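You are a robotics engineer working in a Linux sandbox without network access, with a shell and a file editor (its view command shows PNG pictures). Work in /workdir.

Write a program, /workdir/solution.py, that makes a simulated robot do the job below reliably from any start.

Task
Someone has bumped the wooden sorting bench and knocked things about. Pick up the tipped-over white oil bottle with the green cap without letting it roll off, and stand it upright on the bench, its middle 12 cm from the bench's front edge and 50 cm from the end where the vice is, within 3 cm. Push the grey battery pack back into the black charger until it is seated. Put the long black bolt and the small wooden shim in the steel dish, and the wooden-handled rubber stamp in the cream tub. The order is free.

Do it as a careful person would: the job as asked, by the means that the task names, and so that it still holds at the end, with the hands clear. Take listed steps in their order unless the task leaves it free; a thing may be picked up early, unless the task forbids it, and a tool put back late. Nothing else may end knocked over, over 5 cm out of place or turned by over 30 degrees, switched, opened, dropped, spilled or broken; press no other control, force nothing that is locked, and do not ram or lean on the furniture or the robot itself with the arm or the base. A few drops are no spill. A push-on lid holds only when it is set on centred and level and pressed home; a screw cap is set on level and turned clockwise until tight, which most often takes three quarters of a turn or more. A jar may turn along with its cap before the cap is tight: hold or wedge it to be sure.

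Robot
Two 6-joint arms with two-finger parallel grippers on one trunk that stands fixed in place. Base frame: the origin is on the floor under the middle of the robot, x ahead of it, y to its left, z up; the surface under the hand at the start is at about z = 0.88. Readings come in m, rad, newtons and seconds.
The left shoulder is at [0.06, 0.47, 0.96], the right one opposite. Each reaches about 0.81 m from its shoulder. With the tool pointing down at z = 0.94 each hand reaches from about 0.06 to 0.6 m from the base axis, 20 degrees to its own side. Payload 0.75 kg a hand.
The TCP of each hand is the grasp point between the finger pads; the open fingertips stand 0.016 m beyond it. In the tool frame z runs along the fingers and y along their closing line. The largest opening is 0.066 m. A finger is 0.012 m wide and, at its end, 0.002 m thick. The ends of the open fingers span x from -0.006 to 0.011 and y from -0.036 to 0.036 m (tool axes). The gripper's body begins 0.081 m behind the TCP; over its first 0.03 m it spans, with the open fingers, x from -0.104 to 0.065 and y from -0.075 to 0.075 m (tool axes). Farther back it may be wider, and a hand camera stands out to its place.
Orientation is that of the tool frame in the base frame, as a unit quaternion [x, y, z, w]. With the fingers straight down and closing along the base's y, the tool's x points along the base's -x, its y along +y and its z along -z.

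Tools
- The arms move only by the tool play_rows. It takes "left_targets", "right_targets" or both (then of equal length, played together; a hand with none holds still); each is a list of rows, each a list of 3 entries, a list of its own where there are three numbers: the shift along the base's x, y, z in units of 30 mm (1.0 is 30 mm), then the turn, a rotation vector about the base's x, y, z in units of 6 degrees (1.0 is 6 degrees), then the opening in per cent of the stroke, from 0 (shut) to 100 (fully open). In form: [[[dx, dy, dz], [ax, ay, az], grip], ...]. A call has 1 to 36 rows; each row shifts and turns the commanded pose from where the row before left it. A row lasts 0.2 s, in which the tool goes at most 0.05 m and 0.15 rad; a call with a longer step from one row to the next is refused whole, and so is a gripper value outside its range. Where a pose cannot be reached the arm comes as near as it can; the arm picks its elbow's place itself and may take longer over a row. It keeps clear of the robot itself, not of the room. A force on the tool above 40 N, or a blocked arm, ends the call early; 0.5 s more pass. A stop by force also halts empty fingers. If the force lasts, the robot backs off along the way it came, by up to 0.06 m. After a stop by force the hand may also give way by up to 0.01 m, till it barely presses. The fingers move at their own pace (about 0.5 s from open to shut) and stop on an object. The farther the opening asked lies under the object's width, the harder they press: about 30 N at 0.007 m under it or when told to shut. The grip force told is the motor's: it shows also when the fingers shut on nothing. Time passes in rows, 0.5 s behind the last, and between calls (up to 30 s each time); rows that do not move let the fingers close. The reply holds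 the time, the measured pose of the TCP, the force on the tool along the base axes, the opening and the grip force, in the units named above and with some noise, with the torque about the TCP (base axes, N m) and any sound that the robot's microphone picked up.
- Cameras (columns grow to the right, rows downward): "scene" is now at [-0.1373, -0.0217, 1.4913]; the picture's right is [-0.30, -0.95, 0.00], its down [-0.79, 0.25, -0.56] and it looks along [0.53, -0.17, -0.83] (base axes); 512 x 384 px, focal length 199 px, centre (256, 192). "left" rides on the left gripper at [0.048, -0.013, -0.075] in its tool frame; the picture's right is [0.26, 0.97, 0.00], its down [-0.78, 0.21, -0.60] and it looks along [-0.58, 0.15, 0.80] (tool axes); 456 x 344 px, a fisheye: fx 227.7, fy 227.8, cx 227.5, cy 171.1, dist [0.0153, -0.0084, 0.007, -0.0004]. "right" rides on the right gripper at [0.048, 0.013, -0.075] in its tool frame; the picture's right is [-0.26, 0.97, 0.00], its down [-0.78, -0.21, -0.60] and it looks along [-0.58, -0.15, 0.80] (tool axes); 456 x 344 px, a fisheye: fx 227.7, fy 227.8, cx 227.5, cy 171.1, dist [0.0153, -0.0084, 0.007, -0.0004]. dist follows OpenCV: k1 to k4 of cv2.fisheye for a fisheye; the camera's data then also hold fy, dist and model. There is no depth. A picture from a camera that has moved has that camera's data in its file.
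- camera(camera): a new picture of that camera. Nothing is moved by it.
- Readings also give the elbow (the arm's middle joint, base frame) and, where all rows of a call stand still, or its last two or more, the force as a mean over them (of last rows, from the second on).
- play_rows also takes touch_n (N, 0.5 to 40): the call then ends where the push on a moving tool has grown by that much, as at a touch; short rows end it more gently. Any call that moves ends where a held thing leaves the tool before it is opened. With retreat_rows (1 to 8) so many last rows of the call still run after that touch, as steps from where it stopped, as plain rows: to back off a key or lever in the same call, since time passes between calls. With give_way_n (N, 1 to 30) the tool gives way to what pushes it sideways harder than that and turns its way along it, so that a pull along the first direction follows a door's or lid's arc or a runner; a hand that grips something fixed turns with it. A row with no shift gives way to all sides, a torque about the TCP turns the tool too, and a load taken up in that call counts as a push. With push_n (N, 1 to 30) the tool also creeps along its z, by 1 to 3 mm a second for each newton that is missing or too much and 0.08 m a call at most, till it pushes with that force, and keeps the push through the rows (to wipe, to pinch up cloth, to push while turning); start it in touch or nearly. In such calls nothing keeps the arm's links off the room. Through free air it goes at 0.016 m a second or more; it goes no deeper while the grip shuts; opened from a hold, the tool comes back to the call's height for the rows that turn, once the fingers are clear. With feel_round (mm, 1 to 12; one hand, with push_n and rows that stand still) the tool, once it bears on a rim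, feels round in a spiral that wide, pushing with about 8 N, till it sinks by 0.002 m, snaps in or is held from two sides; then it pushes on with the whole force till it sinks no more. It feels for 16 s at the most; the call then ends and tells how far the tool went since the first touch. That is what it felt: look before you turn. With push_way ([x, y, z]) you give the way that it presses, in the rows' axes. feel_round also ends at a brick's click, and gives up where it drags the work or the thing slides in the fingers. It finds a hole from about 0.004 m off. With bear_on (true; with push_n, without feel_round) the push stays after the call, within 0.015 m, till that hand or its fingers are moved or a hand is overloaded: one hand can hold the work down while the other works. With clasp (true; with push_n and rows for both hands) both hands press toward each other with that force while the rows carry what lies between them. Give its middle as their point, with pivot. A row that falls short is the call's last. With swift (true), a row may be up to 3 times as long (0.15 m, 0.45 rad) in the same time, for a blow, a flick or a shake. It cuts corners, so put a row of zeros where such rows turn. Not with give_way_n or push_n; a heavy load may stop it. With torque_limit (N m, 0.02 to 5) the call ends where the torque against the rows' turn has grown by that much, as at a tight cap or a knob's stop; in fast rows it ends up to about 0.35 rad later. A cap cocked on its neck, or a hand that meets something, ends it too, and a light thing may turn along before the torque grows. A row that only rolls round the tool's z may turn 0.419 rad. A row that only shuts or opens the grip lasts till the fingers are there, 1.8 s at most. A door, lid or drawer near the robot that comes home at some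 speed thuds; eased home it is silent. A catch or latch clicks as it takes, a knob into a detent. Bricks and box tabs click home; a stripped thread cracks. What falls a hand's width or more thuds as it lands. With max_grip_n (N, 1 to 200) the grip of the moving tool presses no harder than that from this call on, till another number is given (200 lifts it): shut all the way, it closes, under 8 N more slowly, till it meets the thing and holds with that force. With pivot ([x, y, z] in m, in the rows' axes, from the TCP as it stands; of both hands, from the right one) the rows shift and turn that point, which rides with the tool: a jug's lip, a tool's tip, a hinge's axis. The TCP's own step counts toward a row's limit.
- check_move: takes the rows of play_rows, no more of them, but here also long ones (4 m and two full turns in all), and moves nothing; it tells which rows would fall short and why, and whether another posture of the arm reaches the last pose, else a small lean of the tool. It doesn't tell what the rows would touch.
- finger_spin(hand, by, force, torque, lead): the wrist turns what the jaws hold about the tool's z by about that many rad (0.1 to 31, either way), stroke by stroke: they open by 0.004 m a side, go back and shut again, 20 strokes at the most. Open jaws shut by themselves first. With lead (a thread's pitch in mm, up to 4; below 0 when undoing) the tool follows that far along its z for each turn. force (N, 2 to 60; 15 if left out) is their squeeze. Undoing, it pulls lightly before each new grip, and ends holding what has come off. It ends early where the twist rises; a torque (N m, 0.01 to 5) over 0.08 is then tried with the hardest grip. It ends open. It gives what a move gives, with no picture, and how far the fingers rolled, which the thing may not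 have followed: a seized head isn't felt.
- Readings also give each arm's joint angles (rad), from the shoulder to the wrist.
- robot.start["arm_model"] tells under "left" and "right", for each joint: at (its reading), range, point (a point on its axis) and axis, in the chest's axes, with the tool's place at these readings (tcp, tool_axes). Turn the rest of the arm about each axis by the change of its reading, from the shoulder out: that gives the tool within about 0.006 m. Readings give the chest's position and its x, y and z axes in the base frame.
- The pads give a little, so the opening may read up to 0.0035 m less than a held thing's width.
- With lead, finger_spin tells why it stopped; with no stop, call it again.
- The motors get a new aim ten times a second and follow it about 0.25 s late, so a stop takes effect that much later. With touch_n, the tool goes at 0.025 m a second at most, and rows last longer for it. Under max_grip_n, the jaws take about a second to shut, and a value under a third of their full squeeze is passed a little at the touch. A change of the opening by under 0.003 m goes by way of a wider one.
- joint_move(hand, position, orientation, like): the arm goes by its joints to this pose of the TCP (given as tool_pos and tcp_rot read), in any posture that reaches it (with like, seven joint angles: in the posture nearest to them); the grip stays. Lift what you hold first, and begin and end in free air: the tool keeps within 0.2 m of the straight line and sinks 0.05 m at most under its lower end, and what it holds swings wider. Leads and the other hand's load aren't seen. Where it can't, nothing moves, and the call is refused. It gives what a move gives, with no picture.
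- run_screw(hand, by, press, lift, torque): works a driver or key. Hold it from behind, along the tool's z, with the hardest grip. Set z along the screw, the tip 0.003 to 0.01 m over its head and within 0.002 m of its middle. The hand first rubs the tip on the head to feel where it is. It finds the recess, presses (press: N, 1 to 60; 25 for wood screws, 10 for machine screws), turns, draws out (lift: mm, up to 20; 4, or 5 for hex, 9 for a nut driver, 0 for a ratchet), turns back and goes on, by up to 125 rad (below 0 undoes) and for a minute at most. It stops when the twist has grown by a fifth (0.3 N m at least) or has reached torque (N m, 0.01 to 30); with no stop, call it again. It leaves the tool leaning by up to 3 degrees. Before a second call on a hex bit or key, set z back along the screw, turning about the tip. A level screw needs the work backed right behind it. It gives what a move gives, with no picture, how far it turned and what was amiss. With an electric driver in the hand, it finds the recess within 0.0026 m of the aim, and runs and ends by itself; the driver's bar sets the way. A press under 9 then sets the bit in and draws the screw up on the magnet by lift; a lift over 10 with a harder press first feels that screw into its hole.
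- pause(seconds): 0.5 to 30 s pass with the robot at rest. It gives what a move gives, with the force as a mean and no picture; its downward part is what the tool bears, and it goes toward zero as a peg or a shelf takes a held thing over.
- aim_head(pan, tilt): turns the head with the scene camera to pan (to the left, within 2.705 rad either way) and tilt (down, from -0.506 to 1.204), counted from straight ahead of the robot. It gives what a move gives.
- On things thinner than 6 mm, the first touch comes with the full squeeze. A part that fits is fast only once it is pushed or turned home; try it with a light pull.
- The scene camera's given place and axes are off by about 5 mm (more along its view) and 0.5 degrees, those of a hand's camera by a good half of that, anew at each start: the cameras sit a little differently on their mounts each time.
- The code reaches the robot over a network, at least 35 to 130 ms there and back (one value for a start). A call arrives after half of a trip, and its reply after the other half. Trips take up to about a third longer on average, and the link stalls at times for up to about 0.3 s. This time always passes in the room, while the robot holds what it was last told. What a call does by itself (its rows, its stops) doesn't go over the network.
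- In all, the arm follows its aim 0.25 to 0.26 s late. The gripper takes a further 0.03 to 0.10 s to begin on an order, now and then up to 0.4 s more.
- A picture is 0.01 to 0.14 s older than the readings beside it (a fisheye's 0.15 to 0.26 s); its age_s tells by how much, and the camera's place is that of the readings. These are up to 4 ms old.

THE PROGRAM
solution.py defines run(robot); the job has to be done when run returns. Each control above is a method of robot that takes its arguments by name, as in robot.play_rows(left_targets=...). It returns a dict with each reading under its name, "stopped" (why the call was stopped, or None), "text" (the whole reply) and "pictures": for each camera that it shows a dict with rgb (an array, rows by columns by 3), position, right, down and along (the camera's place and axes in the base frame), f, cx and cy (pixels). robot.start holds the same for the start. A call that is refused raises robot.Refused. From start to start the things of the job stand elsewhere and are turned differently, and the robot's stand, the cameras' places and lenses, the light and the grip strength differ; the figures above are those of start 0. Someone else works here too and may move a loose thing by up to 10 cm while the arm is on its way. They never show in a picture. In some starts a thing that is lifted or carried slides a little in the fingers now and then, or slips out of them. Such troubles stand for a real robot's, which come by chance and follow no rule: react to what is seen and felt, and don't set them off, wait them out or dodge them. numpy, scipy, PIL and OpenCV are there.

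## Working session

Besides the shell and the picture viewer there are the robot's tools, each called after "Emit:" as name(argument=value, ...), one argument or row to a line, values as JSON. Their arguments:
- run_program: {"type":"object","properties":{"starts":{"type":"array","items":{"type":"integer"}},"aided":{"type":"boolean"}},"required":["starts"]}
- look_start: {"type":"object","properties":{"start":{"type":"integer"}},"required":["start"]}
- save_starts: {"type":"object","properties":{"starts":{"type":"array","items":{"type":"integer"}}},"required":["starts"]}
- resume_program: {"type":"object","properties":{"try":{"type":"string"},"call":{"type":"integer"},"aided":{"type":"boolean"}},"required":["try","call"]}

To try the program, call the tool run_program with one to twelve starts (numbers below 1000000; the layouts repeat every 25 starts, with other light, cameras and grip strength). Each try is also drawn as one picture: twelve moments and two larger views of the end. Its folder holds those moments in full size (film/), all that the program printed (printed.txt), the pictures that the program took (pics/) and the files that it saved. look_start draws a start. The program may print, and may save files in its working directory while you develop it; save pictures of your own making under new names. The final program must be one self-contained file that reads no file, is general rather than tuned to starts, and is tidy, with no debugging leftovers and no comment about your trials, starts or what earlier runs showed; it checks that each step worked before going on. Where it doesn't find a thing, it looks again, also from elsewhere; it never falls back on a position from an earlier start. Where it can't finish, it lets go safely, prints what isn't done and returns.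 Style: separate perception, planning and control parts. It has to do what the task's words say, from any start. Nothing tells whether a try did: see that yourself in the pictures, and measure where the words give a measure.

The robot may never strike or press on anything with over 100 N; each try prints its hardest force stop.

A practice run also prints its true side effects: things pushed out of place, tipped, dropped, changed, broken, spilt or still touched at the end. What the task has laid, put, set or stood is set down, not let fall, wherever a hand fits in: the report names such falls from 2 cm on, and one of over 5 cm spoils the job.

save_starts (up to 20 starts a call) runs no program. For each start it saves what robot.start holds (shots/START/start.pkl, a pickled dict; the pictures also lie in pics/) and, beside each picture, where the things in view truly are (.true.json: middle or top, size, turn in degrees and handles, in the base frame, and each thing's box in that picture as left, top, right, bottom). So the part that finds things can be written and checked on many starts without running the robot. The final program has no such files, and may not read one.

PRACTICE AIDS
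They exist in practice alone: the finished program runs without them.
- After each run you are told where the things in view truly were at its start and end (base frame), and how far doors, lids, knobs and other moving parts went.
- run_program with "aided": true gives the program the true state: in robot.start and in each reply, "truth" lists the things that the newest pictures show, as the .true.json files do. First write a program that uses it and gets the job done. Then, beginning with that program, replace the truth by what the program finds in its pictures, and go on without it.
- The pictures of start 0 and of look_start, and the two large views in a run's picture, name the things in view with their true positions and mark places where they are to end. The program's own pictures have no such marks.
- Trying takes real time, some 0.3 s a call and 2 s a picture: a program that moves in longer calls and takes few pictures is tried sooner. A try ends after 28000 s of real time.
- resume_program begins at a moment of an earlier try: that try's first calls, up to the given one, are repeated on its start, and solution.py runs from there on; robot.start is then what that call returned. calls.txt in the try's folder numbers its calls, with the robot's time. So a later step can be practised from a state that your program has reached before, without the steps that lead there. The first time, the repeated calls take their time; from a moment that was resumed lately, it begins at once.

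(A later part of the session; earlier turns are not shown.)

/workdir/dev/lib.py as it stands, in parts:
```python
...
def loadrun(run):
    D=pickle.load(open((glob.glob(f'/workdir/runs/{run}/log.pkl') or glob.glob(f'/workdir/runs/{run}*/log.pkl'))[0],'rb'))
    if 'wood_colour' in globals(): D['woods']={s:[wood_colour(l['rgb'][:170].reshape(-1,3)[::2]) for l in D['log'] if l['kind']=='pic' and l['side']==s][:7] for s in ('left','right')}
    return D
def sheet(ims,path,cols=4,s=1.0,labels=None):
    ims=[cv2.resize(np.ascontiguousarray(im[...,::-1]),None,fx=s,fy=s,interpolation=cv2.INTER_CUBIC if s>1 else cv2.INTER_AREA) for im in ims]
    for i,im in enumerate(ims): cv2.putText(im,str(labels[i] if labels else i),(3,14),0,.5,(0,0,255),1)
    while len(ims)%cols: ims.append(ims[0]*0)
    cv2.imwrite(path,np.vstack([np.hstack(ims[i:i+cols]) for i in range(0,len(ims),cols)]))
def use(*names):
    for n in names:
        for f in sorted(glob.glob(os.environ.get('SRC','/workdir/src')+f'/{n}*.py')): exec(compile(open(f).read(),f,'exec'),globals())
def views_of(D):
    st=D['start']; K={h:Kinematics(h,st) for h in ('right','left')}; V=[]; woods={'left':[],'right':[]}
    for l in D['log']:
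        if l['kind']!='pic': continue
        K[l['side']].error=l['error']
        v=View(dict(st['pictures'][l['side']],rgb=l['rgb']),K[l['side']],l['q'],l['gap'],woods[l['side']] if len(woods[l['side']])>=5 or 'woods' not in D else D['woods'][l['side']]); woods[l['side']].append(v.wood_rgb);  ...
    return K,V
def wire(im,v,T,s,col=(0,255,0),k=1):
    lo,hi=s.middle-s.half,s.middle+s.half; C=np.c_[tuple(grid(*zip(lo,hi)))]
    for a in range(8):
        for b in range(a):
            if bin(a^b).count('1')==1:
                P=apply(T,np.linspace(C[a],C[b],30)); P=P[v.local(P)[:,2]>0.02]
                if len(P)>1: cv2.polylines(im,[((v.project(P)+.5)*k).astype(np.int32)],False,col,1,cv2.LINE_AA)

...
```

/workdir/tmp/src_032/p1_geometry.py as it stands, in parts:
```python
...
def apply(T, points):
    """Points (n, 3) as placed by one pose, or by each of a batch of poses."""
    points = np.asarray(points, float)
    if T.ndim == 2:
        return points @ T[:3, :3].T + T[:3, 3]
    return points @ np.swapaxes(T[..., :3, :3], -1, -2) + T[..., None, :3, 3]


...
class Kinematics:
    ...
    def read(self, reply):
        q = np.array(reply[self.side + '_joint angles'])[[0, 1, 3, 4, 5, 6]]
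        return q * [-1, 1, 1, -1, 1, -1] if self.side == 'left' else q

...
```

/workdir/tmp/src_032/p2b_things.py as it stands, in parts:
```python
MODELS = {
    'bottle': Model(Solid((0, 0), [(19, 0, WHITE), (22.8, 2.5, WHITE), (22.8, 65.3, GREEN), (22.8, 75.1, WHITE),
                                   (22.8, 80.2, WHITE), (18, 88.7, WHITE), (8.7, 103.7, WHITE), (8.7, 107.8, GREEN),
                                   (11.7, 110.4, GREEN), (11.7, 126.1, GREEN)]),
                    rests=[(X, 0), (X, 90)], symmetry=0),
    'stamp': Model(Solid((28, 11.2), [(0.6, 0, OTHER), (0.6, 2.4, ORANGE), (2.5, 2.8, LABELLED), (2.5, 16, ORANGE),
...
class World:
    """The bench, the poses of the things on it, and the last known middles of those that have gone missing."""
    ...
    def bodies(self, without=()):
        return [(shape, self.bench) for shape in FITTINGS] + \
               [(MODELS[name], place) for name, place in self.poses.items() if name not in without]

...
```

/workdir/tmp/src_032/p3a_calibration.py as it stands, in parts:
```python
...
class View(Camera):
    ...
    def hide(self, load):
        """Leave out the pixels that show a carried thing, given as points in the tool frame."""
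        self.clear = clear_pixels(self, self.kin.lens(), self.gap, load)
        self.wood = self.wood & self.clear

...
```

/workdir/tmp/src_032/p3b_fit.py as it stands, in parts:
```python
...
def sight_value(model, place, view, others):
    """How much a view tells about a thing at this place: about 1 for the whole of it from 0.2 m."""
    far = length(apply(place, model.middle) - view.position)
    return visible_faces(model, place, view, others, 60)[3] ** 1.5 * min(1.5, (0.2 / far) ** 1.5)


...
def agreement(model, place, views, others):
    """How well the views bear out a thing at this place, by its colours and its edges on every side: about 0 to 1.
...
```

```bash
cd /workdir; cat src/p4b_grasps.py
```

```text
OPEN_MARGIN, RELEASE_MARGIN = 22 * MM, 12 * MM
HOVER, MOST_LEAN = 0.06, 1.05
YAWS, TILTS = np.radians(np.arange(0, 360, 15)), np.radians(np.arange(-55, 56, 5))
LONGEST_FALL = 18 * MM
GOOD_PLAN, HARD_PLAN = 4.5, 10.0


@dataclass
class Pinch:
    """Where the pads may close on a thing, in mm, and what it costs.

    points are in the thing's frame, the best one first. The fingers close along way, or any way across the thing's z
    if that is None, and that line may slope by lean. The fingertips stay at least tips above what it lies on.
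    With sidelong, the hand's camera should see the held thing from the side rather than along its z.
    """
    points: list
    way: np.ndarray | None
    width: float
    lean: float = 0.75
    tips: float = 3.0
    sidelong: bool = False
    cost: float = 0.0


def across(degrees):
    return turn(Z, np.radians(degrees))[:, X]


PINCHES = {
    'bottle': [Pinch([(0, 0, z) for z in (54, 46, 62, 70)], None, 45.6, lean=0.27)],
    'stamp': [Pinch([(0, 0, 60)], None, 31, lean=0.4),
              Pinch([(x, 0, 10) for x in (0, -18, 18)], across(90), 27.4, lean=0.4, cost=4.0)],
    'shim': [Pinch([(x, 0, 9.8) for x in (0, -15, 15, -30, 30, -44, 44)], way, width)
             for way, width in ((across(90), 11.8), (UP, 19.6))],
    'bolt': [Pinch([(0, 0, z) for z in (24, 15, 33, 42)], None, 5.4, lean=0.14, tips=0.0)],
    'battery': [Pinch([(0, 0, 44)], across(angle), 37.2 + np.abs(across(angle)) @ [13.8, 8.6, 0], sidelong=True,
                      lean=0.27 if angle % 90 else 0.6, cost=4.0 if angle % 90 else 0.0)
                for angle in range(0, 180, 30)],
    'charger': [Pinch([(x, y, 23.6) for y in (0, 14, -14)], UP, 47.5, lean=0.8) for x in (29, -29)],
    'loaded charger': [Pinch([(x, y, 23.6)], UP, 47.5, lean=0.8) for x in (29, -29) for y in (-20, -34, 53)]
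                      + [Pinch([SEAT / MM + (0, 0, 44)], across(0), 51, lean=0.6)],
}


@dataclass
class Held:
    """A thing between the fingers: its pose in the tool frame and its width there."""
    name: str
    place: np.ndarray
    width: float
    doubtful: bool = False

    @property
    def points(self):
        return apply(self.place, MODELS[self.name].points)


@dataclass
class Goals:
    """Poses that a thing may be left in and their costs.

    It comes from rise away, from above or else along an axis given in its own frame, and ends over a floor.
    The last part of that way, entry long, has to be kept exactly. The fingers may lean by most_lean.
    """
    poses: np.ndarray
    costs: np.ndarray
    rise: float
    floor: float = 0.0
    axis: np.ndarray | None = None
    entry: float = 0.0
    most_lean: float = MOST_LEAN

    def among(self, indices):
        return replace(self, poses=self.poses[indices], costs=self.costs[indices])

    def sparse(self, count):
        """About so many of the cheaper goals, and some of the others."""
        scatter = np.random.default_rng(0).exponential(1.0, len(self.costs))
        return self.among(np.union1d(np.argsort(self.costs + scatter)[:count], np.argsort(-scatter)[:count // 5]))

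    def way(self, place):
        return UP if self.axis is None else place[..., :3, :3] @ self.axis

    def approach(self, world, kin, q, gap, held, place):
        """The cost of the last part of the way to one of the goals, at which the arm has the posture q."""
        return passage(world, kin, straight(kin, q, self.rise, self.way(place)), gap, held.points)


@dataclass
class RolledGoals(Goals):
    """Goals to which a thing is rolled from its start, in touch with the bench.

    Short of least_tilt it might balance on its edge, so from there the loosened fingers shove it on.
    """
    start: np.ndarray | None = None
    least_tilt: float = 0.0

    def tools(self, held, start, end):
        """The tool's poses through the roll and, last, at the end of the shove."""
        model, shares = MODELS[held.name], np.linspace(0, 1, 13)[:, None]
        centred = pose(p=model.middle)
        poses = nudged(start @ centred, shares * difference(end @ centred, start @ centred)) @ inverse(centred)
        hulls = apply(poses, model.hull)
        low = hulls[..., Z].min(-1, keepdims=True)
        tools = shifted(poses, (low[0] + shares * (low[-1] - low[0]) - low) * UP) @ inverse(held.place)
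        lever = apply(tools[-1], Gripper.PAD) - hulls[-1, np.argmin(hulls[-1, :, Z])]
        further = max(self.least_tilt - np.arccos(end[Z, Z]), 0) * unit(np.cross(UP, end[:3, Z]))
        return np.concatenate([tools, [shifted(tools[-1], np.cross(further, lever))]])

    def approach(self, world, kin, q, gap, held, place):
        return passage(world, kin, kin.joints(self.tools(held, self.start, place)), gap)


@dataclass
class Plan:
    """An arm, the hold that it takes, the pose that the thing is to get, and the fingers' opening on the way in."""
    cost: float
    kin: Kinematics
    held: Held
    goal: np.ndarray
    opening: float = MAX_GAP


def tightness(room):
    """The cost of having little free space."""
    return np.where(room > -2 * MM, (np.maximum(9 * MM - room, 0) / (3.5 * MM)) ** 2, np.inf)


def strain(kin, tools, most_lean=MOST_LEAN):
    """Postures for tool poses, and what each costs: for leaning, nearing a limit, stretching and twisting."""
    q = kin.joints(tools)
    freedom, lean = kin.freedom(q), np.arccos(np.clip(-tools[..., Z, Z], -1, 1))
    cost = 0.8 * lean ** 2 + (np.maximum(0.15 - freedom, 0) / 0.12) ** 2 + (np.maximum(1 - q[..., 2], 0) / 0.27) ** 3
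    cost += np.maximum(np.abs(q[..., 3]) - 1.6, 0) / 0.25
    return q, np.where((freedom > 0) & (lean < most_lean), cost, np.inf)


def straight(kin, q, rise=HOVER, way=UP):
    return raised(kin, q, np.array([0, 0.2, 0.45, 0.7, 1]) * rise, way)


def way_out(tool):
    """The way from which the fingers come to a grasp: from above, but square to the line that they close along."""
    return unit(UP - tool[:3, Y] * tool[Z, Y])


def passage(world, kin, path, gap, load=None):
    """The cost of the fingers' way to a path's first posture, and of their load's where it has less room than there."""
    if kin.freedom(path).min() < -0.04:
        return np.inf
    cost = tightness(world.room(kin, path, gap, floor=-FAR).min())
    if load is not None:
        room = np.minimum(world.distance(apply(kin.tool(path), load)).min(1), 5 * MM)
        cost += ((room[0] - room.min()) / (2.5 * MM)) ** 2 * (room[0] > 0)
    return cost


def grasps(name, place, pinch):
    """Tool poses for a pinch on a thing that lies at place, and what each costs for being off the best point."""
    R, points = place[:3, :3], np.array(pinch.points) * MM
    ways = (R @ turn(Z, YAWS))[..., X] if pinch.way is None else R @ pinch.way * [[1], [-1]]
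    ways = ways[np.abs(ways[:, Z]) < pinch.lean]
    i, j, tilt = grid(np.arange(len(ways)), np.arange(len(points)), TILTS)
    down = unit(ways[i] * ways[i, Z:] - UP)
    along = down * np.cos(tilt)[:, None] + np.cross(ways[i], down) * np.sin(tilt)[:, None]
    axes = np.stack([np.cross(ways[i], along), ways[i], along], -1)
    tools = pose(axes, apply(place, points[j]) - axes @ Gripper.PAD)
    floor = BENCH_Z + MODELS[name].footing(place) + pinch.tips * MM
    lift = np.maximum(floor - Gripper.lowest(tools, pinch.width * MM + OPEN_MARGIN), 0)
    costs = (length(points[j] - points[0]) / 0.045) ** 2 + 6 * ways[i, Z] ** 2 + (lift / 0.015) ** 2
    if pinch.sidelong:
        costs += 2.5 * np.clip((np.abs(axes @ Gripper.SIGHT @ R[:, Z]) - 0.7) / 0.15, 0, 1)
    return shifted(tools, lift[:, None] * UP), costs + pinch.cost


def endings(kin, holds, width, goals):
    """Postures and costs, without regard to obstacles, for each hold and each goal."""
    tools = goals.poses @ inverse(holds)[..., None, :, :]
    q, costs = strain(kin, tools, goals.most_lean)
    if goals.entry:
        costs = np.maximum(costs, strain(kin, shifted(tools, goals.entry * goals.way(goals.poses)), goals.most_lean)[1])
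    clear = Gripper.lowest(tools, width + RELEASE_MARGIN) > BENCH_Z + goals.floor - 2 * MM
    return q, np.where(clear, costs + goals.costs, np.inf)


def plan_release(world, kin, held, goals, bound=np.inf, near=None):
    """The cheapest way to leave a held thing at one of the goals, at a cost under the bound; near prefers a posture."""
    q, costs = endings(kin, held.place, held.width, goals)
    if near is not None:
        costs = costs + np.nan_to_num(np.minimum(6 * length(q - near), 1 + 0.1 * length(q - near)))
    order = np.argsort(costs)[:min(600, (costs < bound).sum())]
    gap, best = held.width + RELEASE_MARGIN, None
    for batch in np.array_split(order, len(order) // 60 + 1):
        if not len(batch) or costs[batch[0]] >= bound:
            break
        rough = costs[batch] + tightness(world.room(kin, q[batch], gap, floor=-FAR, stride=5))
        for i, least in sorted(zip(batch, rough), key=lambda pair: pair[1])[:8]:
            if least >= bound:
                break
            cost = costs[i] + goals.approach(world, kin, q[i], gap, held, goals.poses[i])
            if cost < bound:
                best, bound = Plan(cost, kin, held, goals.poses[i]), cost - 0.1
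    return best


def ending_costs(kin, holds, width, goals):
    """The costs of endings alone, for many holds."""
    return np.concatenate([endings(kin, part, width, goals)[1] for part in np.array_split(holds, len(holds) // 40 + 1)])


def reachable(kin, name, place, pinch):
    """Postures, costs and holds of the grasps that an arm reaches."""
    tools, costs = grasps(name, place, pinch)
    q, effort = strain(kin, tools)
    keep = np.isfinite(effort)
    return q[keep], (costs + effort)[keep], inverse(tools[keep]) @ place


def options(kin, name, place, goals):
    """Every (least cost, cost at the grasp, posture, hold) that the arm can reach at both ends, cheapest first."""
    found = []
    for pinch in PINCHES[name]:
        q, costs, holds = reachable(kin, name, place, pinch)
        ends = ending_costs(kin, holds, pinch.width * MM, goals.sparse(500)).min(1, initial=np.inf)
        found += [(costs[i] + ends[i], costs[i], q[i], Held(name, holds[i], pinch.width * MM))
                  for i in np.flatnonzero(np.isfinite(ends))]
    return sorted(found, key=lambda option: option[0])


def plan_transfer(world, arms, name, goals, bound=np.inf):
    """The cheapest way for one of the arms to take a thing to one of the goals, or None."""
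    best, emptied = None, world.changed(name, None)
    for kin in arms:
        tried = 0
        for least, cost, q, held in options(kin, name, world.poses[name], goals):
            if least >= bound or tried == 40:
                break
            openings = np.minimum(held.width + np.array([OPEN_MARGIN, RELEASE_MARGIN]), MAX_GAP)
            path = straight(kin, q, way=way_out(kin.tool(q)))
            tight, opening = min((passage(world, kin, path, gap), gap) for gap in openings)
            if least + tight < bound:
                tried += 1
                plan = plan_release(emptied, kin, held, goals, bound - cost - tight)
                if plan:
                    best = replace(plan, cost=plan.cost + cost + tight, opening=opening)
                    bound = best.cost - 0.1
    return best


def spots(world, name, rests, centres, costs, wanted, floor=0.0, drops=(0,), pitches=(0,)):
    """Goals for setting a thing down over any of the centres, in any turn, with the wanted room beside it.

    It may be let go from the given drops (mm), and with one end raised by the given pitches (degrees).
    """
    model, found = MODELS[name], []
    i, yaw, drop = grid(np.arange(len(centres)), YAWS, np.array(drops) * MM)
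    places = pose(turn(Z, yaw), np.c_[centres[i, :2], BENCH_Z + floor + drop])
    for rest, pitch in itertools.product(rests, np.radians(pitches)):
        pitched = model.resting(turn(np.argmin(np.abs(rest[:2, :3]) @ model.half), pitch) @ rest[:3, :3])
        fall = drop + (apply(pitched, model.middle) - apply(rest, model.middle))[Z]
        poses = (places @ pitched)[fall < LONGEST_FALL]
        room = world.clearance(poses, model.points, [name])
        cost = (costs[i] + fall / 0.008)[fall < LONGEST_FALL]
        found.append((poses[room > 0.5 * MM], (cost + 3 * np.maximum(1 - room / wanted, 0) ** 2)[room > 0.5 * MM]))
    return Goals(*map(np.concatenate, zip(*found)), 0.03, floor)


def goals_inside(world, name, container):
    model, vessel = MODELS[name], MODELS[container]
    radius = max(vessel.half[:2].min() - model.half.max() - 0.008, 0.005)
    offsets = disc(radius, max(radius / 3.2, 0.004))
    goals = spots(world, name, model.rests if model.slender else model.rests[:1], world.middle(container) + offsets,
                  0.3 * (length(offsets) / radius) ** 2, 0.004, FLOORS[container], (0, 4, 8, 12, 16),
                  np.array([0, -1, 1, -2, 2]) * 0.4 / model.half.max() if model.slender else (0,))
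    return replace(goals, rise=2 * vessel.half[Z] - FLOORS[container] + 0.022)


def goals_standing(world, name, point):
    offsets = disc(0.02, 0.005)
    return spots(world, name, MODELS[name].rests[:1], point + offsets, (length(offsets) / 0.008) ** 2, 0.012)


def goals_seated(world, charger):
    poses = world.poses[charger] @ pose(turn(Z, np.array([0, np.pi])), SEAT)
    return Goals(poses, np.zeros(2), SOCKET_DEPTH + 0.02, axis=UP, entry=SOCKET_DEPTH, most_lean=1.3)


def goals_leaning(world, name, place, rest, radius, most_turn, leans):
    """Goals from which the charger settles into a rest, near where it lay on its side.

    It leans on an edge of its base; leans gives the angles (degrees) and what each costs.
    """
    box, offsets = MODELS['charger'], disc(1.6 * radius, radius / 7)
    start, world = world.poses[name], world.changed(name, None)
    level = spots(world, 'charger', [rest], apply(place, box.middle) + offsets,
                  4 * (length(offsets) / radius) ** 2, 0.008)
    turned = np.arccos(np.clip(level.poses[:, :3, Y] @ place[:3, Y], -1, 1)) / most_turn
    side = np.sign(place[Z, X])
    edge = pose(p=[-side * box.half[X], 0, 0])
    poses = level.poses[turned < 1, None] @ edge @ pose(turn(Y, -side * np.radians(list(leans)))) @ inverse(edge)
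    costs = (level.costs + 4 * turned ** 2)[turned < 1, None] + list(leans.values())
    clear = world.clearance(poses, MODELS[name].points) > 3 * MM
    return RolledGoals(poses[clear], costs[clear], 0.0, most_lean=1.42, start=start)


def goals_righted(world, name):
    leans = {30: 0, 36: 0.3, 42: 0.6}
    return goals_leaning(world, name, world.poses[name], MODELS['charger'].rests[0], 0.06, 0.7, leans)


def goals_laid_back(world, name, place):
    rest = MODELS['charger'].resting(place[:3, :3])
    leans = {0: 0, -7: 0.2, -14: 0.4, -21: 0.7, -28: 1.1, -35: 1.6, -41: 2.6}
    return replace(goals_leaning(world, name, place, rest, 0.032, 0.4, leans), least_tilt=np.radians(73))


def goals_free(world, name, point, tilt_cost):
    """Goals on the open bench, cheaper near a point.

    Unless the thing is slender, lying costs tilt_cost more than standing, and more still for a bottle, which may roll.
    """
    centres = apply(world.bench, np.c_[(*grid(np.arange(0.08, 0.42, 0.035), np.arange(-0.8, -0.24, 0.04), [0.0]),)])
    goals = spots(world, name, MODELS[name].rests, centres, length((centres - point)[:, :2]) / 0.2, 0.035)
    tilt_cost = 0 if MODELS[name].slender else tilt_cost + 2 * (name == 'bottle')
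    return replace(goals, costs=goals.costs + tilt_cost * (1 - goals.poses[:, Z, Z]))


def costs_to(world, arms, name, stops, rng):
    """For each of the stops, about the least cost of bringing a thing there from where it lies."""
    least = np.full(len(stops.costs), np.inf)
    for kin, pinch in itertools.product(arms, PINCHES[name]):
        q, costs, holds = reachable(kin, name, world.poses[name], pinch)
        if len(q):
            costs = costs + tightness(world.room(kin, q, pinch.width * MM + RELEASE_MARGIN, floor=-FAR, stride=5))
            some = np.argsort(costs + rng.exponential(2.0, len(q)))[:80]
            ends = ending_costs(kin, holds[some], pinch.width * MM, stops)
            least = np.minimum(least, (costs[some, None] + ends).min(0))
    return least


def costs_from(arms, name, stops, goals, rng):
    """For each of the stops, about the least cost of taking a thing from there to one of the goals."""
    least = np.full(len(stops.costs), np.inf)
    for kin, pinch, rest in itertools.product(arms, PINCHES[name], MODELS[name].rests):
        place, alike = shifted(rest, BENCH_Z * UP), length(stops.poses[:, Z, :3] - rest[Z, :3]) < 0.01
        tools, costs = grasps(name, place, pinch)
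        some = np.argsort(costs + rng.exponential(2.0, len(costs)))[:300]
        holds = inverse(tools[some]) @ place
        costs = costs[some] + ending_costs(kin, holds, pinch.width * MM, goals.sparse(300)).min(1, initial=np.inf)
        some = np.argsort(costs + rng.exponential(1.0, len(costs)))[:min(60, np.isfinite(costs).sum())]
        efforts = strain(kin, stops.poses[alike] @ inverse(holds[some])[:, None])[1]
        least[alike] = np.minimum(least[alike], (costs[some, None] + efforts).min(0, initial=np.inf))
    return least


def plan_relay(world, arms, name, goals, bound, rng):
    """A transfer to a stop on the bench from which a second one reaches the goals; its cost is that of both.

    Where that is hard, the second one may lead to a further stop.
    """
    stops = goals_free(world, name, (world.middle(name) + goals.poses[0, :3, 3]) / 2, 0.7).sparse(2000)
    there, best = costs_to(world, arms, name, stops, rng), None
    for _ in range(2):
        onward = costs_from(arms, name, stops, goals, rng)
        for i in np.argsort(there + onward + rng.exponential(0.7, len(there)))[:12]:
            first = there[i] + onward[i] < bound and plan_transfer(world, arms, name, stops.among([i]), bound)
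            second = first and plan_transfer(world.changed(name, first.goal), arms, name, goals, bound - first.cost)
            if second:
                best = replace(first, cost=first.cost + second.cost)
                bound = best.cost - 0.3
        if bound < HARD_PLAN:
            break
        goals = replace(stops, costs=stops.costs + onward + 2).among(np.isfinite(onward))
    return best


def goals_near(world, name, place):
    """Goals at and close beside a resting pose."""
    offsets = disc(0.04, 0.02)
    rest = MODELS[name].resting(place[:3, :3])
    goals = spots(world, name, [rest], apply(place, MODELS[name].middle) + offsets, length(offsets) / 0.02, 0.03)
    return replace(goals, costs=goals.costs + 4 * length(difference(goals.poses, place)[:, 3:]))


def tight_only(world, plan):
    """Whether a plan's grasp has room enough, so that clearing other things away would not make it better."""
    tool = world.poses[plan.held.name] @ inverse(plan.held.place)
    path = straight(plan.kin, plan.kin.joints(tool), way=way_out(tool))
    return plan.cost < HARD_PLAN and passage(world, plan.kin, path, plan.opening) < 1
```

```bash
cd /workdir; cat src/p4a_paths.py; sed -n 60,135p src/p3a_calibration.py; grep -v "held .* score" runs/032_start414/trace.txt | sed -n '/inspect tub/,/inspect charger/p' | head -50; cat dev/pics.py
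```

```text
# ======================================================================================
# Planning
# ======================================================================================

EASY_REACH, LONGEST_REACH = 0.58, 0.603


def raised(kin, q, heights, way=UP):
    """The postures with the tool lifted by the given heights, and drawn in where the arm would have to stretch."""
    reach = np.maximum(length(kin.links(q + kin.error[:6])[1]), EASY_REACH)
    return kin.joints(shifted(kin.tool(q), np.asarray(heights)[..., None] * way), reach)


def route(world, kin, start, end, gap, load=None, floor=0.0, margin=0.02):
    """A path that rises, crosses just high enough to keep the margin, and sinks; and its least free space."""
    count = int(np.clip(np.abs(end - start).max() / 0.05, 3, 48))
    line, heights = np.linspace(start, end, count), np.r_[np.arange(0, 0.1, 0.0125), np.arange(0.1, 0.27, 0.025)]
    need, best = np.zeros(count), np.full(count, -1.0)
    for height in heights:
        tight = np.flatnonzero(best < margin)
        if len(tight):
            q = raised(kin, line[tight], height)
            room = np.where(kin.freedom(q) > -0.08, world.room(kin, np.nan_to_num(q), gap, load, floor, 3), -1)
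            better = room > best[tight] + 0.001
            need[tight[better]], best[tight[better]] = height, room[better]
    need = np.maximum(need, np.maximum(np.r_[need[1:], 0], np.r_[0, need[:-1]]))
    need = np.minimum(np.maximum.accumulate(need), np.maximum.accumulate(need[::-1])[::-1])
    path = np.vstack([raised(kin, start, np.linspace(0, need[0], 5)[1:-1]), raised(kin, line, need),
                      raised(kin, end, np.linspace(need[-1], 0, 5)[1:-1]), end])
    if np.isnan(path).any() or kin.freedom(path).min() < min(-0.08, kin.freedom(start)):
        return line, -1.0
    return path, world.room(kin, path[3:-4], gap, load, floor).min()


def seen_share(world, arm, q, points, without):
    """For each posture, the share of the points that the hand's camera would show."""
    eyes, clear = arm.kin.camera(q), clear_pixels(arm.lens, arm.kin.lens(), arm.gap, arm.load)
    inside = sample(clear, arm.lens.pixels(apply(inverse(eyes), points))) > 0
    ways = unit(eyes[:, None, :3, 3] - points)
    sight = points[:, None] + ways[:, :, None] * np.arange(0.01, 0.14, 0.012)[:, None]
    return (inside & (world.distance(sight, without, 0.0).min(-1) > 0)).mean(1)


def lookouts(world, arm, points, name, count, floor, rng):
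    """Postures from which the hand's camera sees the points of a thing well, each from another side."""
    kin, middle = arm.kin, points.mean(0)
    nearest = 0.11 + 0.8 * length(points - middle).max()
    heading, tilt, roll, ahead, far = rng.uniform([-1.3, -0.4, -0.5, 0.05, nearest],
                                                  [1.3, 0.9, 0.5, 0.45, nearest + 0.17], (2500, 5)).T
    R = attitude(kin.bearing(middle) + heading, tilt, roll)
    sight = far[:, None] * unit(np.c_[-ahead, 0.15 * ahead * kin.sign, np.ones(len(far))])
    q = kin.joints(pose(R, middle - (R @ (kin.lens()[:3, 3] + sight)[..., None])[..., 0]))
    q = q[(kin.ease(q) > 0.05) & (q[:, 2] > 0.8)]
    q = q[kin.tool(q)[:, Z, 3] > BENCH_Z + floor + 0.03][:300]
    q = q[world.room(kin, q, arm.gap, arm.load, floor, 3) > 0.022] if len(q) else q
    if not len(q):
        return []
    eyes = kin.camera(q)[:, :3, 3] - middle
    value = seen_share(world, arm, q, points, [name]) ** 2 / length(eyes) * np.minimum(1, unit(eyes)[:, Z] / 0.7)
    chosen = [arm.q]
    for _ in range(count):
        best = np.argmax(value * np.exp(-0.1 * np.abs(q - chosen[-1]).max(1)))
        chosen.append(q[best])
        value = value * (1 - 0.9 * np.exp(-(length(unit(eyes) - unit(eyes[best])) / 0.5) ** 2))
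    return chosen[1:]


def survey_postures(world, arm, count, rng):
    """Postures high over one arm's half of the bench that show it and its edges, and that calibrate the arm."""
    kin, bench = arm.kin, world.bench
    first, last = (-0.62, -0.05) if kin.side == 'left' else (-0.95, -0.35)
    spots = apply(bench, rng.uniform([-0.02, first, 0.18], [0.28, last, 0.25], (1500, 3)))
    heading, tilt, roll = rng.uniform([-1.3, -0.6, -0.25], [1.3, 0.6, 0.25], (len(spots), 3)).T
    q = kin.joints(pose(attitude(kin.bearing(spots) + heading, tilt, roll), spots))
    q = q[(kin.ease(q) > 0.08) & (q[:, 2] > 0.75)][:400]
    q = q[world.room(kin, q, MAX_GAP, floor=0.12, stride=3) > 0.025]
    eyes = kin.camera(q)
    clear = clear_pixels(arm.lens, kin.lens(), MAX_GAP)

    def quality(x, y, z=0.0):
        local = apply(inverse(eyes), apply(bench, np.stack(np.broadcast_arrays(x, y, z), -1)))
        far = length(local)
        return sample(clear, arm.lens.pixels(local)) * np.minimum(1, (0.3 / far) ** 2) * (far < 0.55)

    inside = apply(inverse(bench), eyes[:, :3, 3])
    along, across = np.arange(first, min(last, -0.24), 0.04), np.arange(0.2, 0.44, 0.03)
    top = quality(*grid(np.arange(0.02, 0.48, 0.04), np.arange(first - 0.06, min(last + 0.1, -0.12), 0.04)), 0.02)
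    front = np.minimum(quality(-0.03, along), quality(0.06, along)) * (inside[:, [X]] > 0.07)
    end = np.minimum(quality(across, -0.04), quality(across, 0.05)) * (inside[:, [Y]] < -0.04)
    seen = np.c_[top, front, end]
    worth = np.concatenate([np.full(part.shape[1], share / part.shape[1])
                            for part, share in ((top, 1.0), (front, 0.15), (end, 0.15))])
    slopes = np.stack([difference(kin.camera(q, kin.error + 1e-3 * e), eyes) for e in np.diag(kin.ERROR_SPREAD)], -1)
    slopes = slopes / 1e-3 / Calibration.PLAY[:, None]
    gains = np.swapaxes(slopes, 1, 2) @ slopes
    known, novel, chosen = np.eye(18), np.ones(len(q)), []
    for _ in range(count):
        learnt = np.linalg.slogdet(known + gains)[1] - np.linalg.slogdet(known)[1]
        best = np.argmax((seen @ worth + 0.02 * learnt) * novel)
        chosen.append(q[best])
        worth, known = worth * (1 - 0.45 * seen[best]), known + gains[best]
        novel[length(inside - inside[best]) < 0.05] *= 0.5
    return sorted(chosen, key=lambda posture: -kin.sign * posture[0])
        off -= np.clip(off @ way / (way @ way), 0, 1)[:, None] * way
        return (1 + np.einsum('ij,ij->i', off, off) / 8) ** -5.5 / (np.prod(spread) * (1 + length(way) / 2.5))

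    def entries(self, levelled):
        """Each pixel's place in the table."""
        cells = np.round((log_colour(cv2.GaussianBlur(levelled, (0, 0), 0.7)) - self.LOW) / self.STEP).astype(int)
        return np.ravel_multi_index(np.moveaxis(cells, -1, 0), self.SIZE, 'clip').astype(np.float32)


PALETTE = Palette()


def wood_colour(rgb, earlier=()):
    """The bench's colour among the given pixels, or as in the camera's earlier pictures if there is little of it.

    A camera keeps its cast, so the hue is that of the earlier pictures; in the first ones it is the warmest common hue.
    Pixels that are burnt out in red tell only the brightness.
    """
    colour, usual = log_colour(rgb), np.median(earlier, 0) if len(earlier) else WOOD_RGB
    sound = rgb.max(-1) < BURNT_OUT
    bright = colour[sound & (colour[:, 0] > 4.2)]
    if len(bright) < 1500:
        return usual
    hue = np.quantile(bright[:, 1:], 0.8, axis=0) if len(earlier) < 5 else log_colour(usual)[1:]
    alike = bright[length(bright[:, 1:] - hue) < 0.05]
    if len(alike) < (600 if sound.mean() < 0.8 else 1200):
        return usual
    off = (colour - np.median(alike, 0)) / [0.4, 0.08, 0.08]
    wood = np.median(rgb[sound & (length(off) < 1.5)], 0)
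    burnt = ~sound & (np.abs(off[:, 2]) < 0.6)
    return wood * np.median(rgb[burnt | sound & (length(off) < 1.5), 2]) / wood[2]


def level(rgb, wood):
    """A picture as it would be with the bench showing as WOOD_RGB.

    Burnt-out channels are filled in: to white if all are, else to the warm grey or brown that the others suggest.
    """
    levelled, burnt = rgb * (WOOD_RGB / wood).astype(np.float32), rgb >= BURNT_OUT
    brightness = np.maximum((levelled / WHITE_RGB).max(-1, keepdims=True), burnt.all(-1, keepdims=True))
    levelled = np.where(burnt, brightness * WHITE_RGB, levelled)
    red, green, blue = np.moveaxis(levelled, -1, 0)
    levelled[..., 0] = np.maximum(red, burnt[..., 0] * green * (green / (blue + 1)) ** 0.9)
    return levelled


def wood_mask(levelled):
    """Bare bench in a picture that is levelled to show it as WOOD_RGB."""
    off = log_colour(cv2.GaussianBlur(levelled, (0, 0), 1.0)) - log_colour(WOOD_RGB)
    mask = (length(off[..., 1:]) < 0.10) & (np.abs(off[..., 0]) < 0.5)
    _, labels, stats, _ = cv2.connectedComponentsWithStats((~mask).astype(np.uint8))
    stain = (stats[labels, cv2.CC_STAT_AREA] < 120) & (off[..., 0] > -0.1)
    return (mask | stain).astype(np.uint8)


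class View(Camera):
    """A hand camera's picture with the posture that it was taken in, levelled by the colour of the bench."""

    def __init__(self, picture, kin, q, gap, earlier_woods):
        super().__init__(picture, kin.camera(q))
        self.kin, self.q, self.gap, self.rgb = kin, q, gap, picture['rgb']
        self.clear = clear_pixels(self, kin.lens(), gap)
        self.wood_rgb = wood_colour(self.rgb[self.clear > 0][::4], earlier_woods)
        self.levelled = level(self.rgb, self.wood_rgb)
        self.wood = cv2.erode(wood_mask(self.levelled) & self.clear, np.ones((5, 5)))
        self.entries = PALETTE.entries(self.levelled)

    @property
    def tool(self):
        return self.pose @ inverse(self.kin.lens())

    def hide(self, load):
        """Leave out the pixels that show a carried thing, given as points in the tool frame."""
        self.clear = clear_pixels(self, self.kin.lens(), self.gap, load)
        self.wood = self.wood & self.clear

[107 t=257] inspect tub right
   look #40 corr [ 1.5  0.2  0.3  1.9 -5.6 -1.5] LOST tub
   look #41 corr [ 0.4 -0.2  0.4  1.3 -0.  -0.7]
!! Starting the step afresh: the tub is not where it was.
[111 t=268] free_hands
   look #42 corr [-0.2 -0.5 -0.5 -0.3 -0.7 -1.5]
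   look #43 corr [-0.9 -0.  -0.7  0.5  3.2 -1.6]
   look #44 corr [ 0.4 -0.1  0.6 -0.1 -0.5 -0.1]
   look #45 corr [-0.5 -0.3  0.9 -1.6  1.2 -1.3]
   search 4 False {'tub': ([0.333, 0.07, 0.91], 0.76)}
[121 t=295] plan
   plan stamp right  cost 0.2 tilt 20 20 q2 2.25 0.95 open 53
[122 t=305] inspect tub right
   look #46 corr [-0.2  0.7  0.1  3.   1.1 -1.7]
   look #47 corr [ 0.4 -0.2  0.   0.1 -1.8 -0.4]
   confirm tub 1.8 mm score 0.63
[126 t=316] inspect stamp right
   look #48 corr [ 0.5 -0.1  0.   0.6  0.2 -1.1]
   look #49 corr [-0.1  0.   0.2  0.8 -1.  -0.5]
   confirm stamp 1.2 mm score 0.70
[130 t=325] plan
   plan stamp right  cost 0.2 tilt 20 20 q2 2.07 0.96 open 53
[130 t=325] grip right
   look #50 corr [-0.2  0.2  0.2  2.2 -0.1 -1.1] stamp 0.1 (0.67)
   look #51 corr [ 0.3  0.1  0.3  2.1 -0.7 -2.6] stamp 0.1 (0.75)
   look #52 corr [ 0.4  0.5  0.3  3.1 -0.3 -1.4]
[140 t=342] carry tub right
   look #53 corr [ 0.8 -0.2 -0.2  0.7 -1.7 -0.4] tub 0.4 (0.71)
[148 t=368] release right
[150 t=372] inspect stamp right
   look #54 corr [ 1.2  1.1  0.9  1.7 -0.4 -3.2]
   look #55 corr [ 0.4  0.   0.4 -1.2 -0.6 -3. ]
   confirm stamp 3.1 mm score 0.74
[155 t=382] plan
   plan battery right  cost 1.4 tilt 25 23 q2 1.81 1.02 open 66
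[155 t=382] inspect charger right
import sys,glob,cv2,numpy as np
d=sys.argv[1]; F=sorted(f for f in glob.glob(f'runs/{d}/pics/*.png') if 'scene' not in f and '/000_' not in f)
idx=[int(i) for i in sys.argv[2].split(',')]; k=float(sys.argv[3]) if len(sys.argv)>3 else 0.7; c=int(sys.argv[4]) if len(sys.argv)>4 else 4
ims=[]
for i in idx:
    im=cv2.resize(cv2.imread(F[i]),None,fx=k,fy=k,interpolation=cv2.INTER_AREA); cv2.putText(im,'%d %s'%(i,F[i].split('/')[-1][:-4]),(3,14),0,0.45,(0,255,255),1); ims.append(im)
while len(ims)%c: ims.append(ims[0]*0)
cv2.imwrite('tmp/s.png',np.vstack([np.hstack(ims[i:i+c]) for i in range(0,len(ims),c)])); print(len(F))
```

```bash
cd /workdir; cat > tmp/v.py <<'E'
exec(open('/workdir/dev/lib.py').read()); use('p0','p1','p2','p3')
ims=[];lab=[]
for run,idx in (('031_start402',(47,48)),('032_start412',(47,48)),('032_start410',(47,48)),('031_start407',(47,)),('031_start404',(53,))):
    D=loadrun(run); K,V=views_of(D)
    for i in idx:
        v=V[i]; L=v.log; n,pl,wd=L['held']; v.hide(apply(pl,MODELS[n].points))
        im=np.clip(v.rgb*(0.6+0.4*v.clear[...,None]),0,255).astype(np.uint8).copy()
        wire(im,v,L['poses']['tub'],MODELS['tub'])
        w=World(D['bench']); w.poses=dict(L['poses']); oth=w.bodies(['tub'])
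        ims.append(im); lab.append('%s %d sv %.2f ag %.2f'%(run[9:],i,sight_value(MODELS['tub'],L['poses']['tub'],v,oth),agreement(MODELS['tub'],L['poses']['tub'],[v],oth)))
sheet(ims,'tmp/s.png',4,0.8,lab)
E
python3 tmp/v.py; sed -n 1,45p src/p3a_calibration.py
```

```text
# ======================================================================================
# Perception: pictures, calibration and the bench
# ======================================================================================

WOOD_RGB, WHITE_RGB = np.array([[190, 160, 132], [235, 233, 225]], np.float32)
BURNT_OUT = 251

# The log_colours of the materials where the bench shows as WOOD_RGB: lit, shaded, and the spread of brightness,
# warmth and tint.
COLOURS = [
    (WHITE, (5.48, 0.010, 0.035), (4.90, 0.095, 0.120), (0.11, 0.024, 0.024)),
    (GREEN, (4.80, -0.45, 0.270), (4.30, -0.40, 0.260), (0.16, 0.075, 0.140)),
    (ORANGE, (4.95, 0.245, 0.350), (4.30, 0.340, 0.460), (0.13, 0.035, 0.045)),
    (OLIVE, (4.90, 0.132, 0.182), (4.82, 0.134, 0.183), (0.06, 0.009, 0.012)),
    (OLIVE, (4.85, 0.135, 0.188), (4.00, 0.215, 0.275), (0.09, 0.019, 0.019)),
    (BLACK, (3.90, 0.130, 0.110), (2.90, 0.030, -0.02), (0.28, 0.095, 0.065)),
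    (CHARCOAL, (4.40, 0.020, 0.000), (3.60, 0.040, 0.010), (0.16, 0.026, 0.026)),
    (GREY, (5.05, -0.015, -0.05), (4.45, 0.070, 0.055), (0.19, 0.024, 0.021)),
    (PLATE, (5.10, 0.015, -0.05), (4.55, 0.015, -0.055), (0.16, 0.018, 0.020)),
    (CREAM, (5.00, 0.060, 0.110), (4.15, 0.100, 0.150), (0.15, 0.026, 0.022)),
    (STEEL, (5.15, 0.020, 0.045), (4.35, 0.025, 0.050), (0.16, 0.020, 0.022)),
    (SLATE, (4.35, -0.035, -0.115), (3.75, 0.110, 0.040), (0.21, 0.042, 0.028)),
    (BLUE, (5.15, -0.07, -0.250), (4.40, -0.26, -0.690), (0.16, 0.050, 0.075)),
    (RED, (4.30, 0.620, 0.120), (3.40, 0.660, 0.150), (0.18, 0.090, 0.050)),
]
# What else a picture may show, and how often: the bench lit and in shadow, grey things, and anything at all.
BACKDROP = [
    (2.00, (5.24, 0.157, 0.167), (5.02, 0.171, 0.190), (0.07, 0.013, 0.016)),
    (0.25, (4.95, 0.174, 0.193), (4.55, 0.180, 0.195), (0.11, 0.018, 0.018)),
    (0.20, (5.20, 0.040, 0.050), (4.50, 0.040, 0.020), (0.30, 0.070, 0.050)),
    (0.20, (5.00, 0.050, 0.050), (3.60, 0.050, 0.050), (0.60, 0.250, 0.250)),
]


def log_colour(rgb):
    """Per pixel: log brightness, log red over green and log green over blue."""
    c = np.log(rgb.astype(np.float32) + 8)
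    return np.stack([c.mean(-1), c[..., 0] - c[..., 1], c[..., 1] - c[..., 2]], -1)


class Palette:
    """A table of how likely each colour is to be each material rather than backdrop, from 0 to 255."""

    LOW, STEP, SIZE = np.array([2.1, -0.8, -0.9]), np.array([0.07, 0.014, 0.014]), (56, 96, 112)
```

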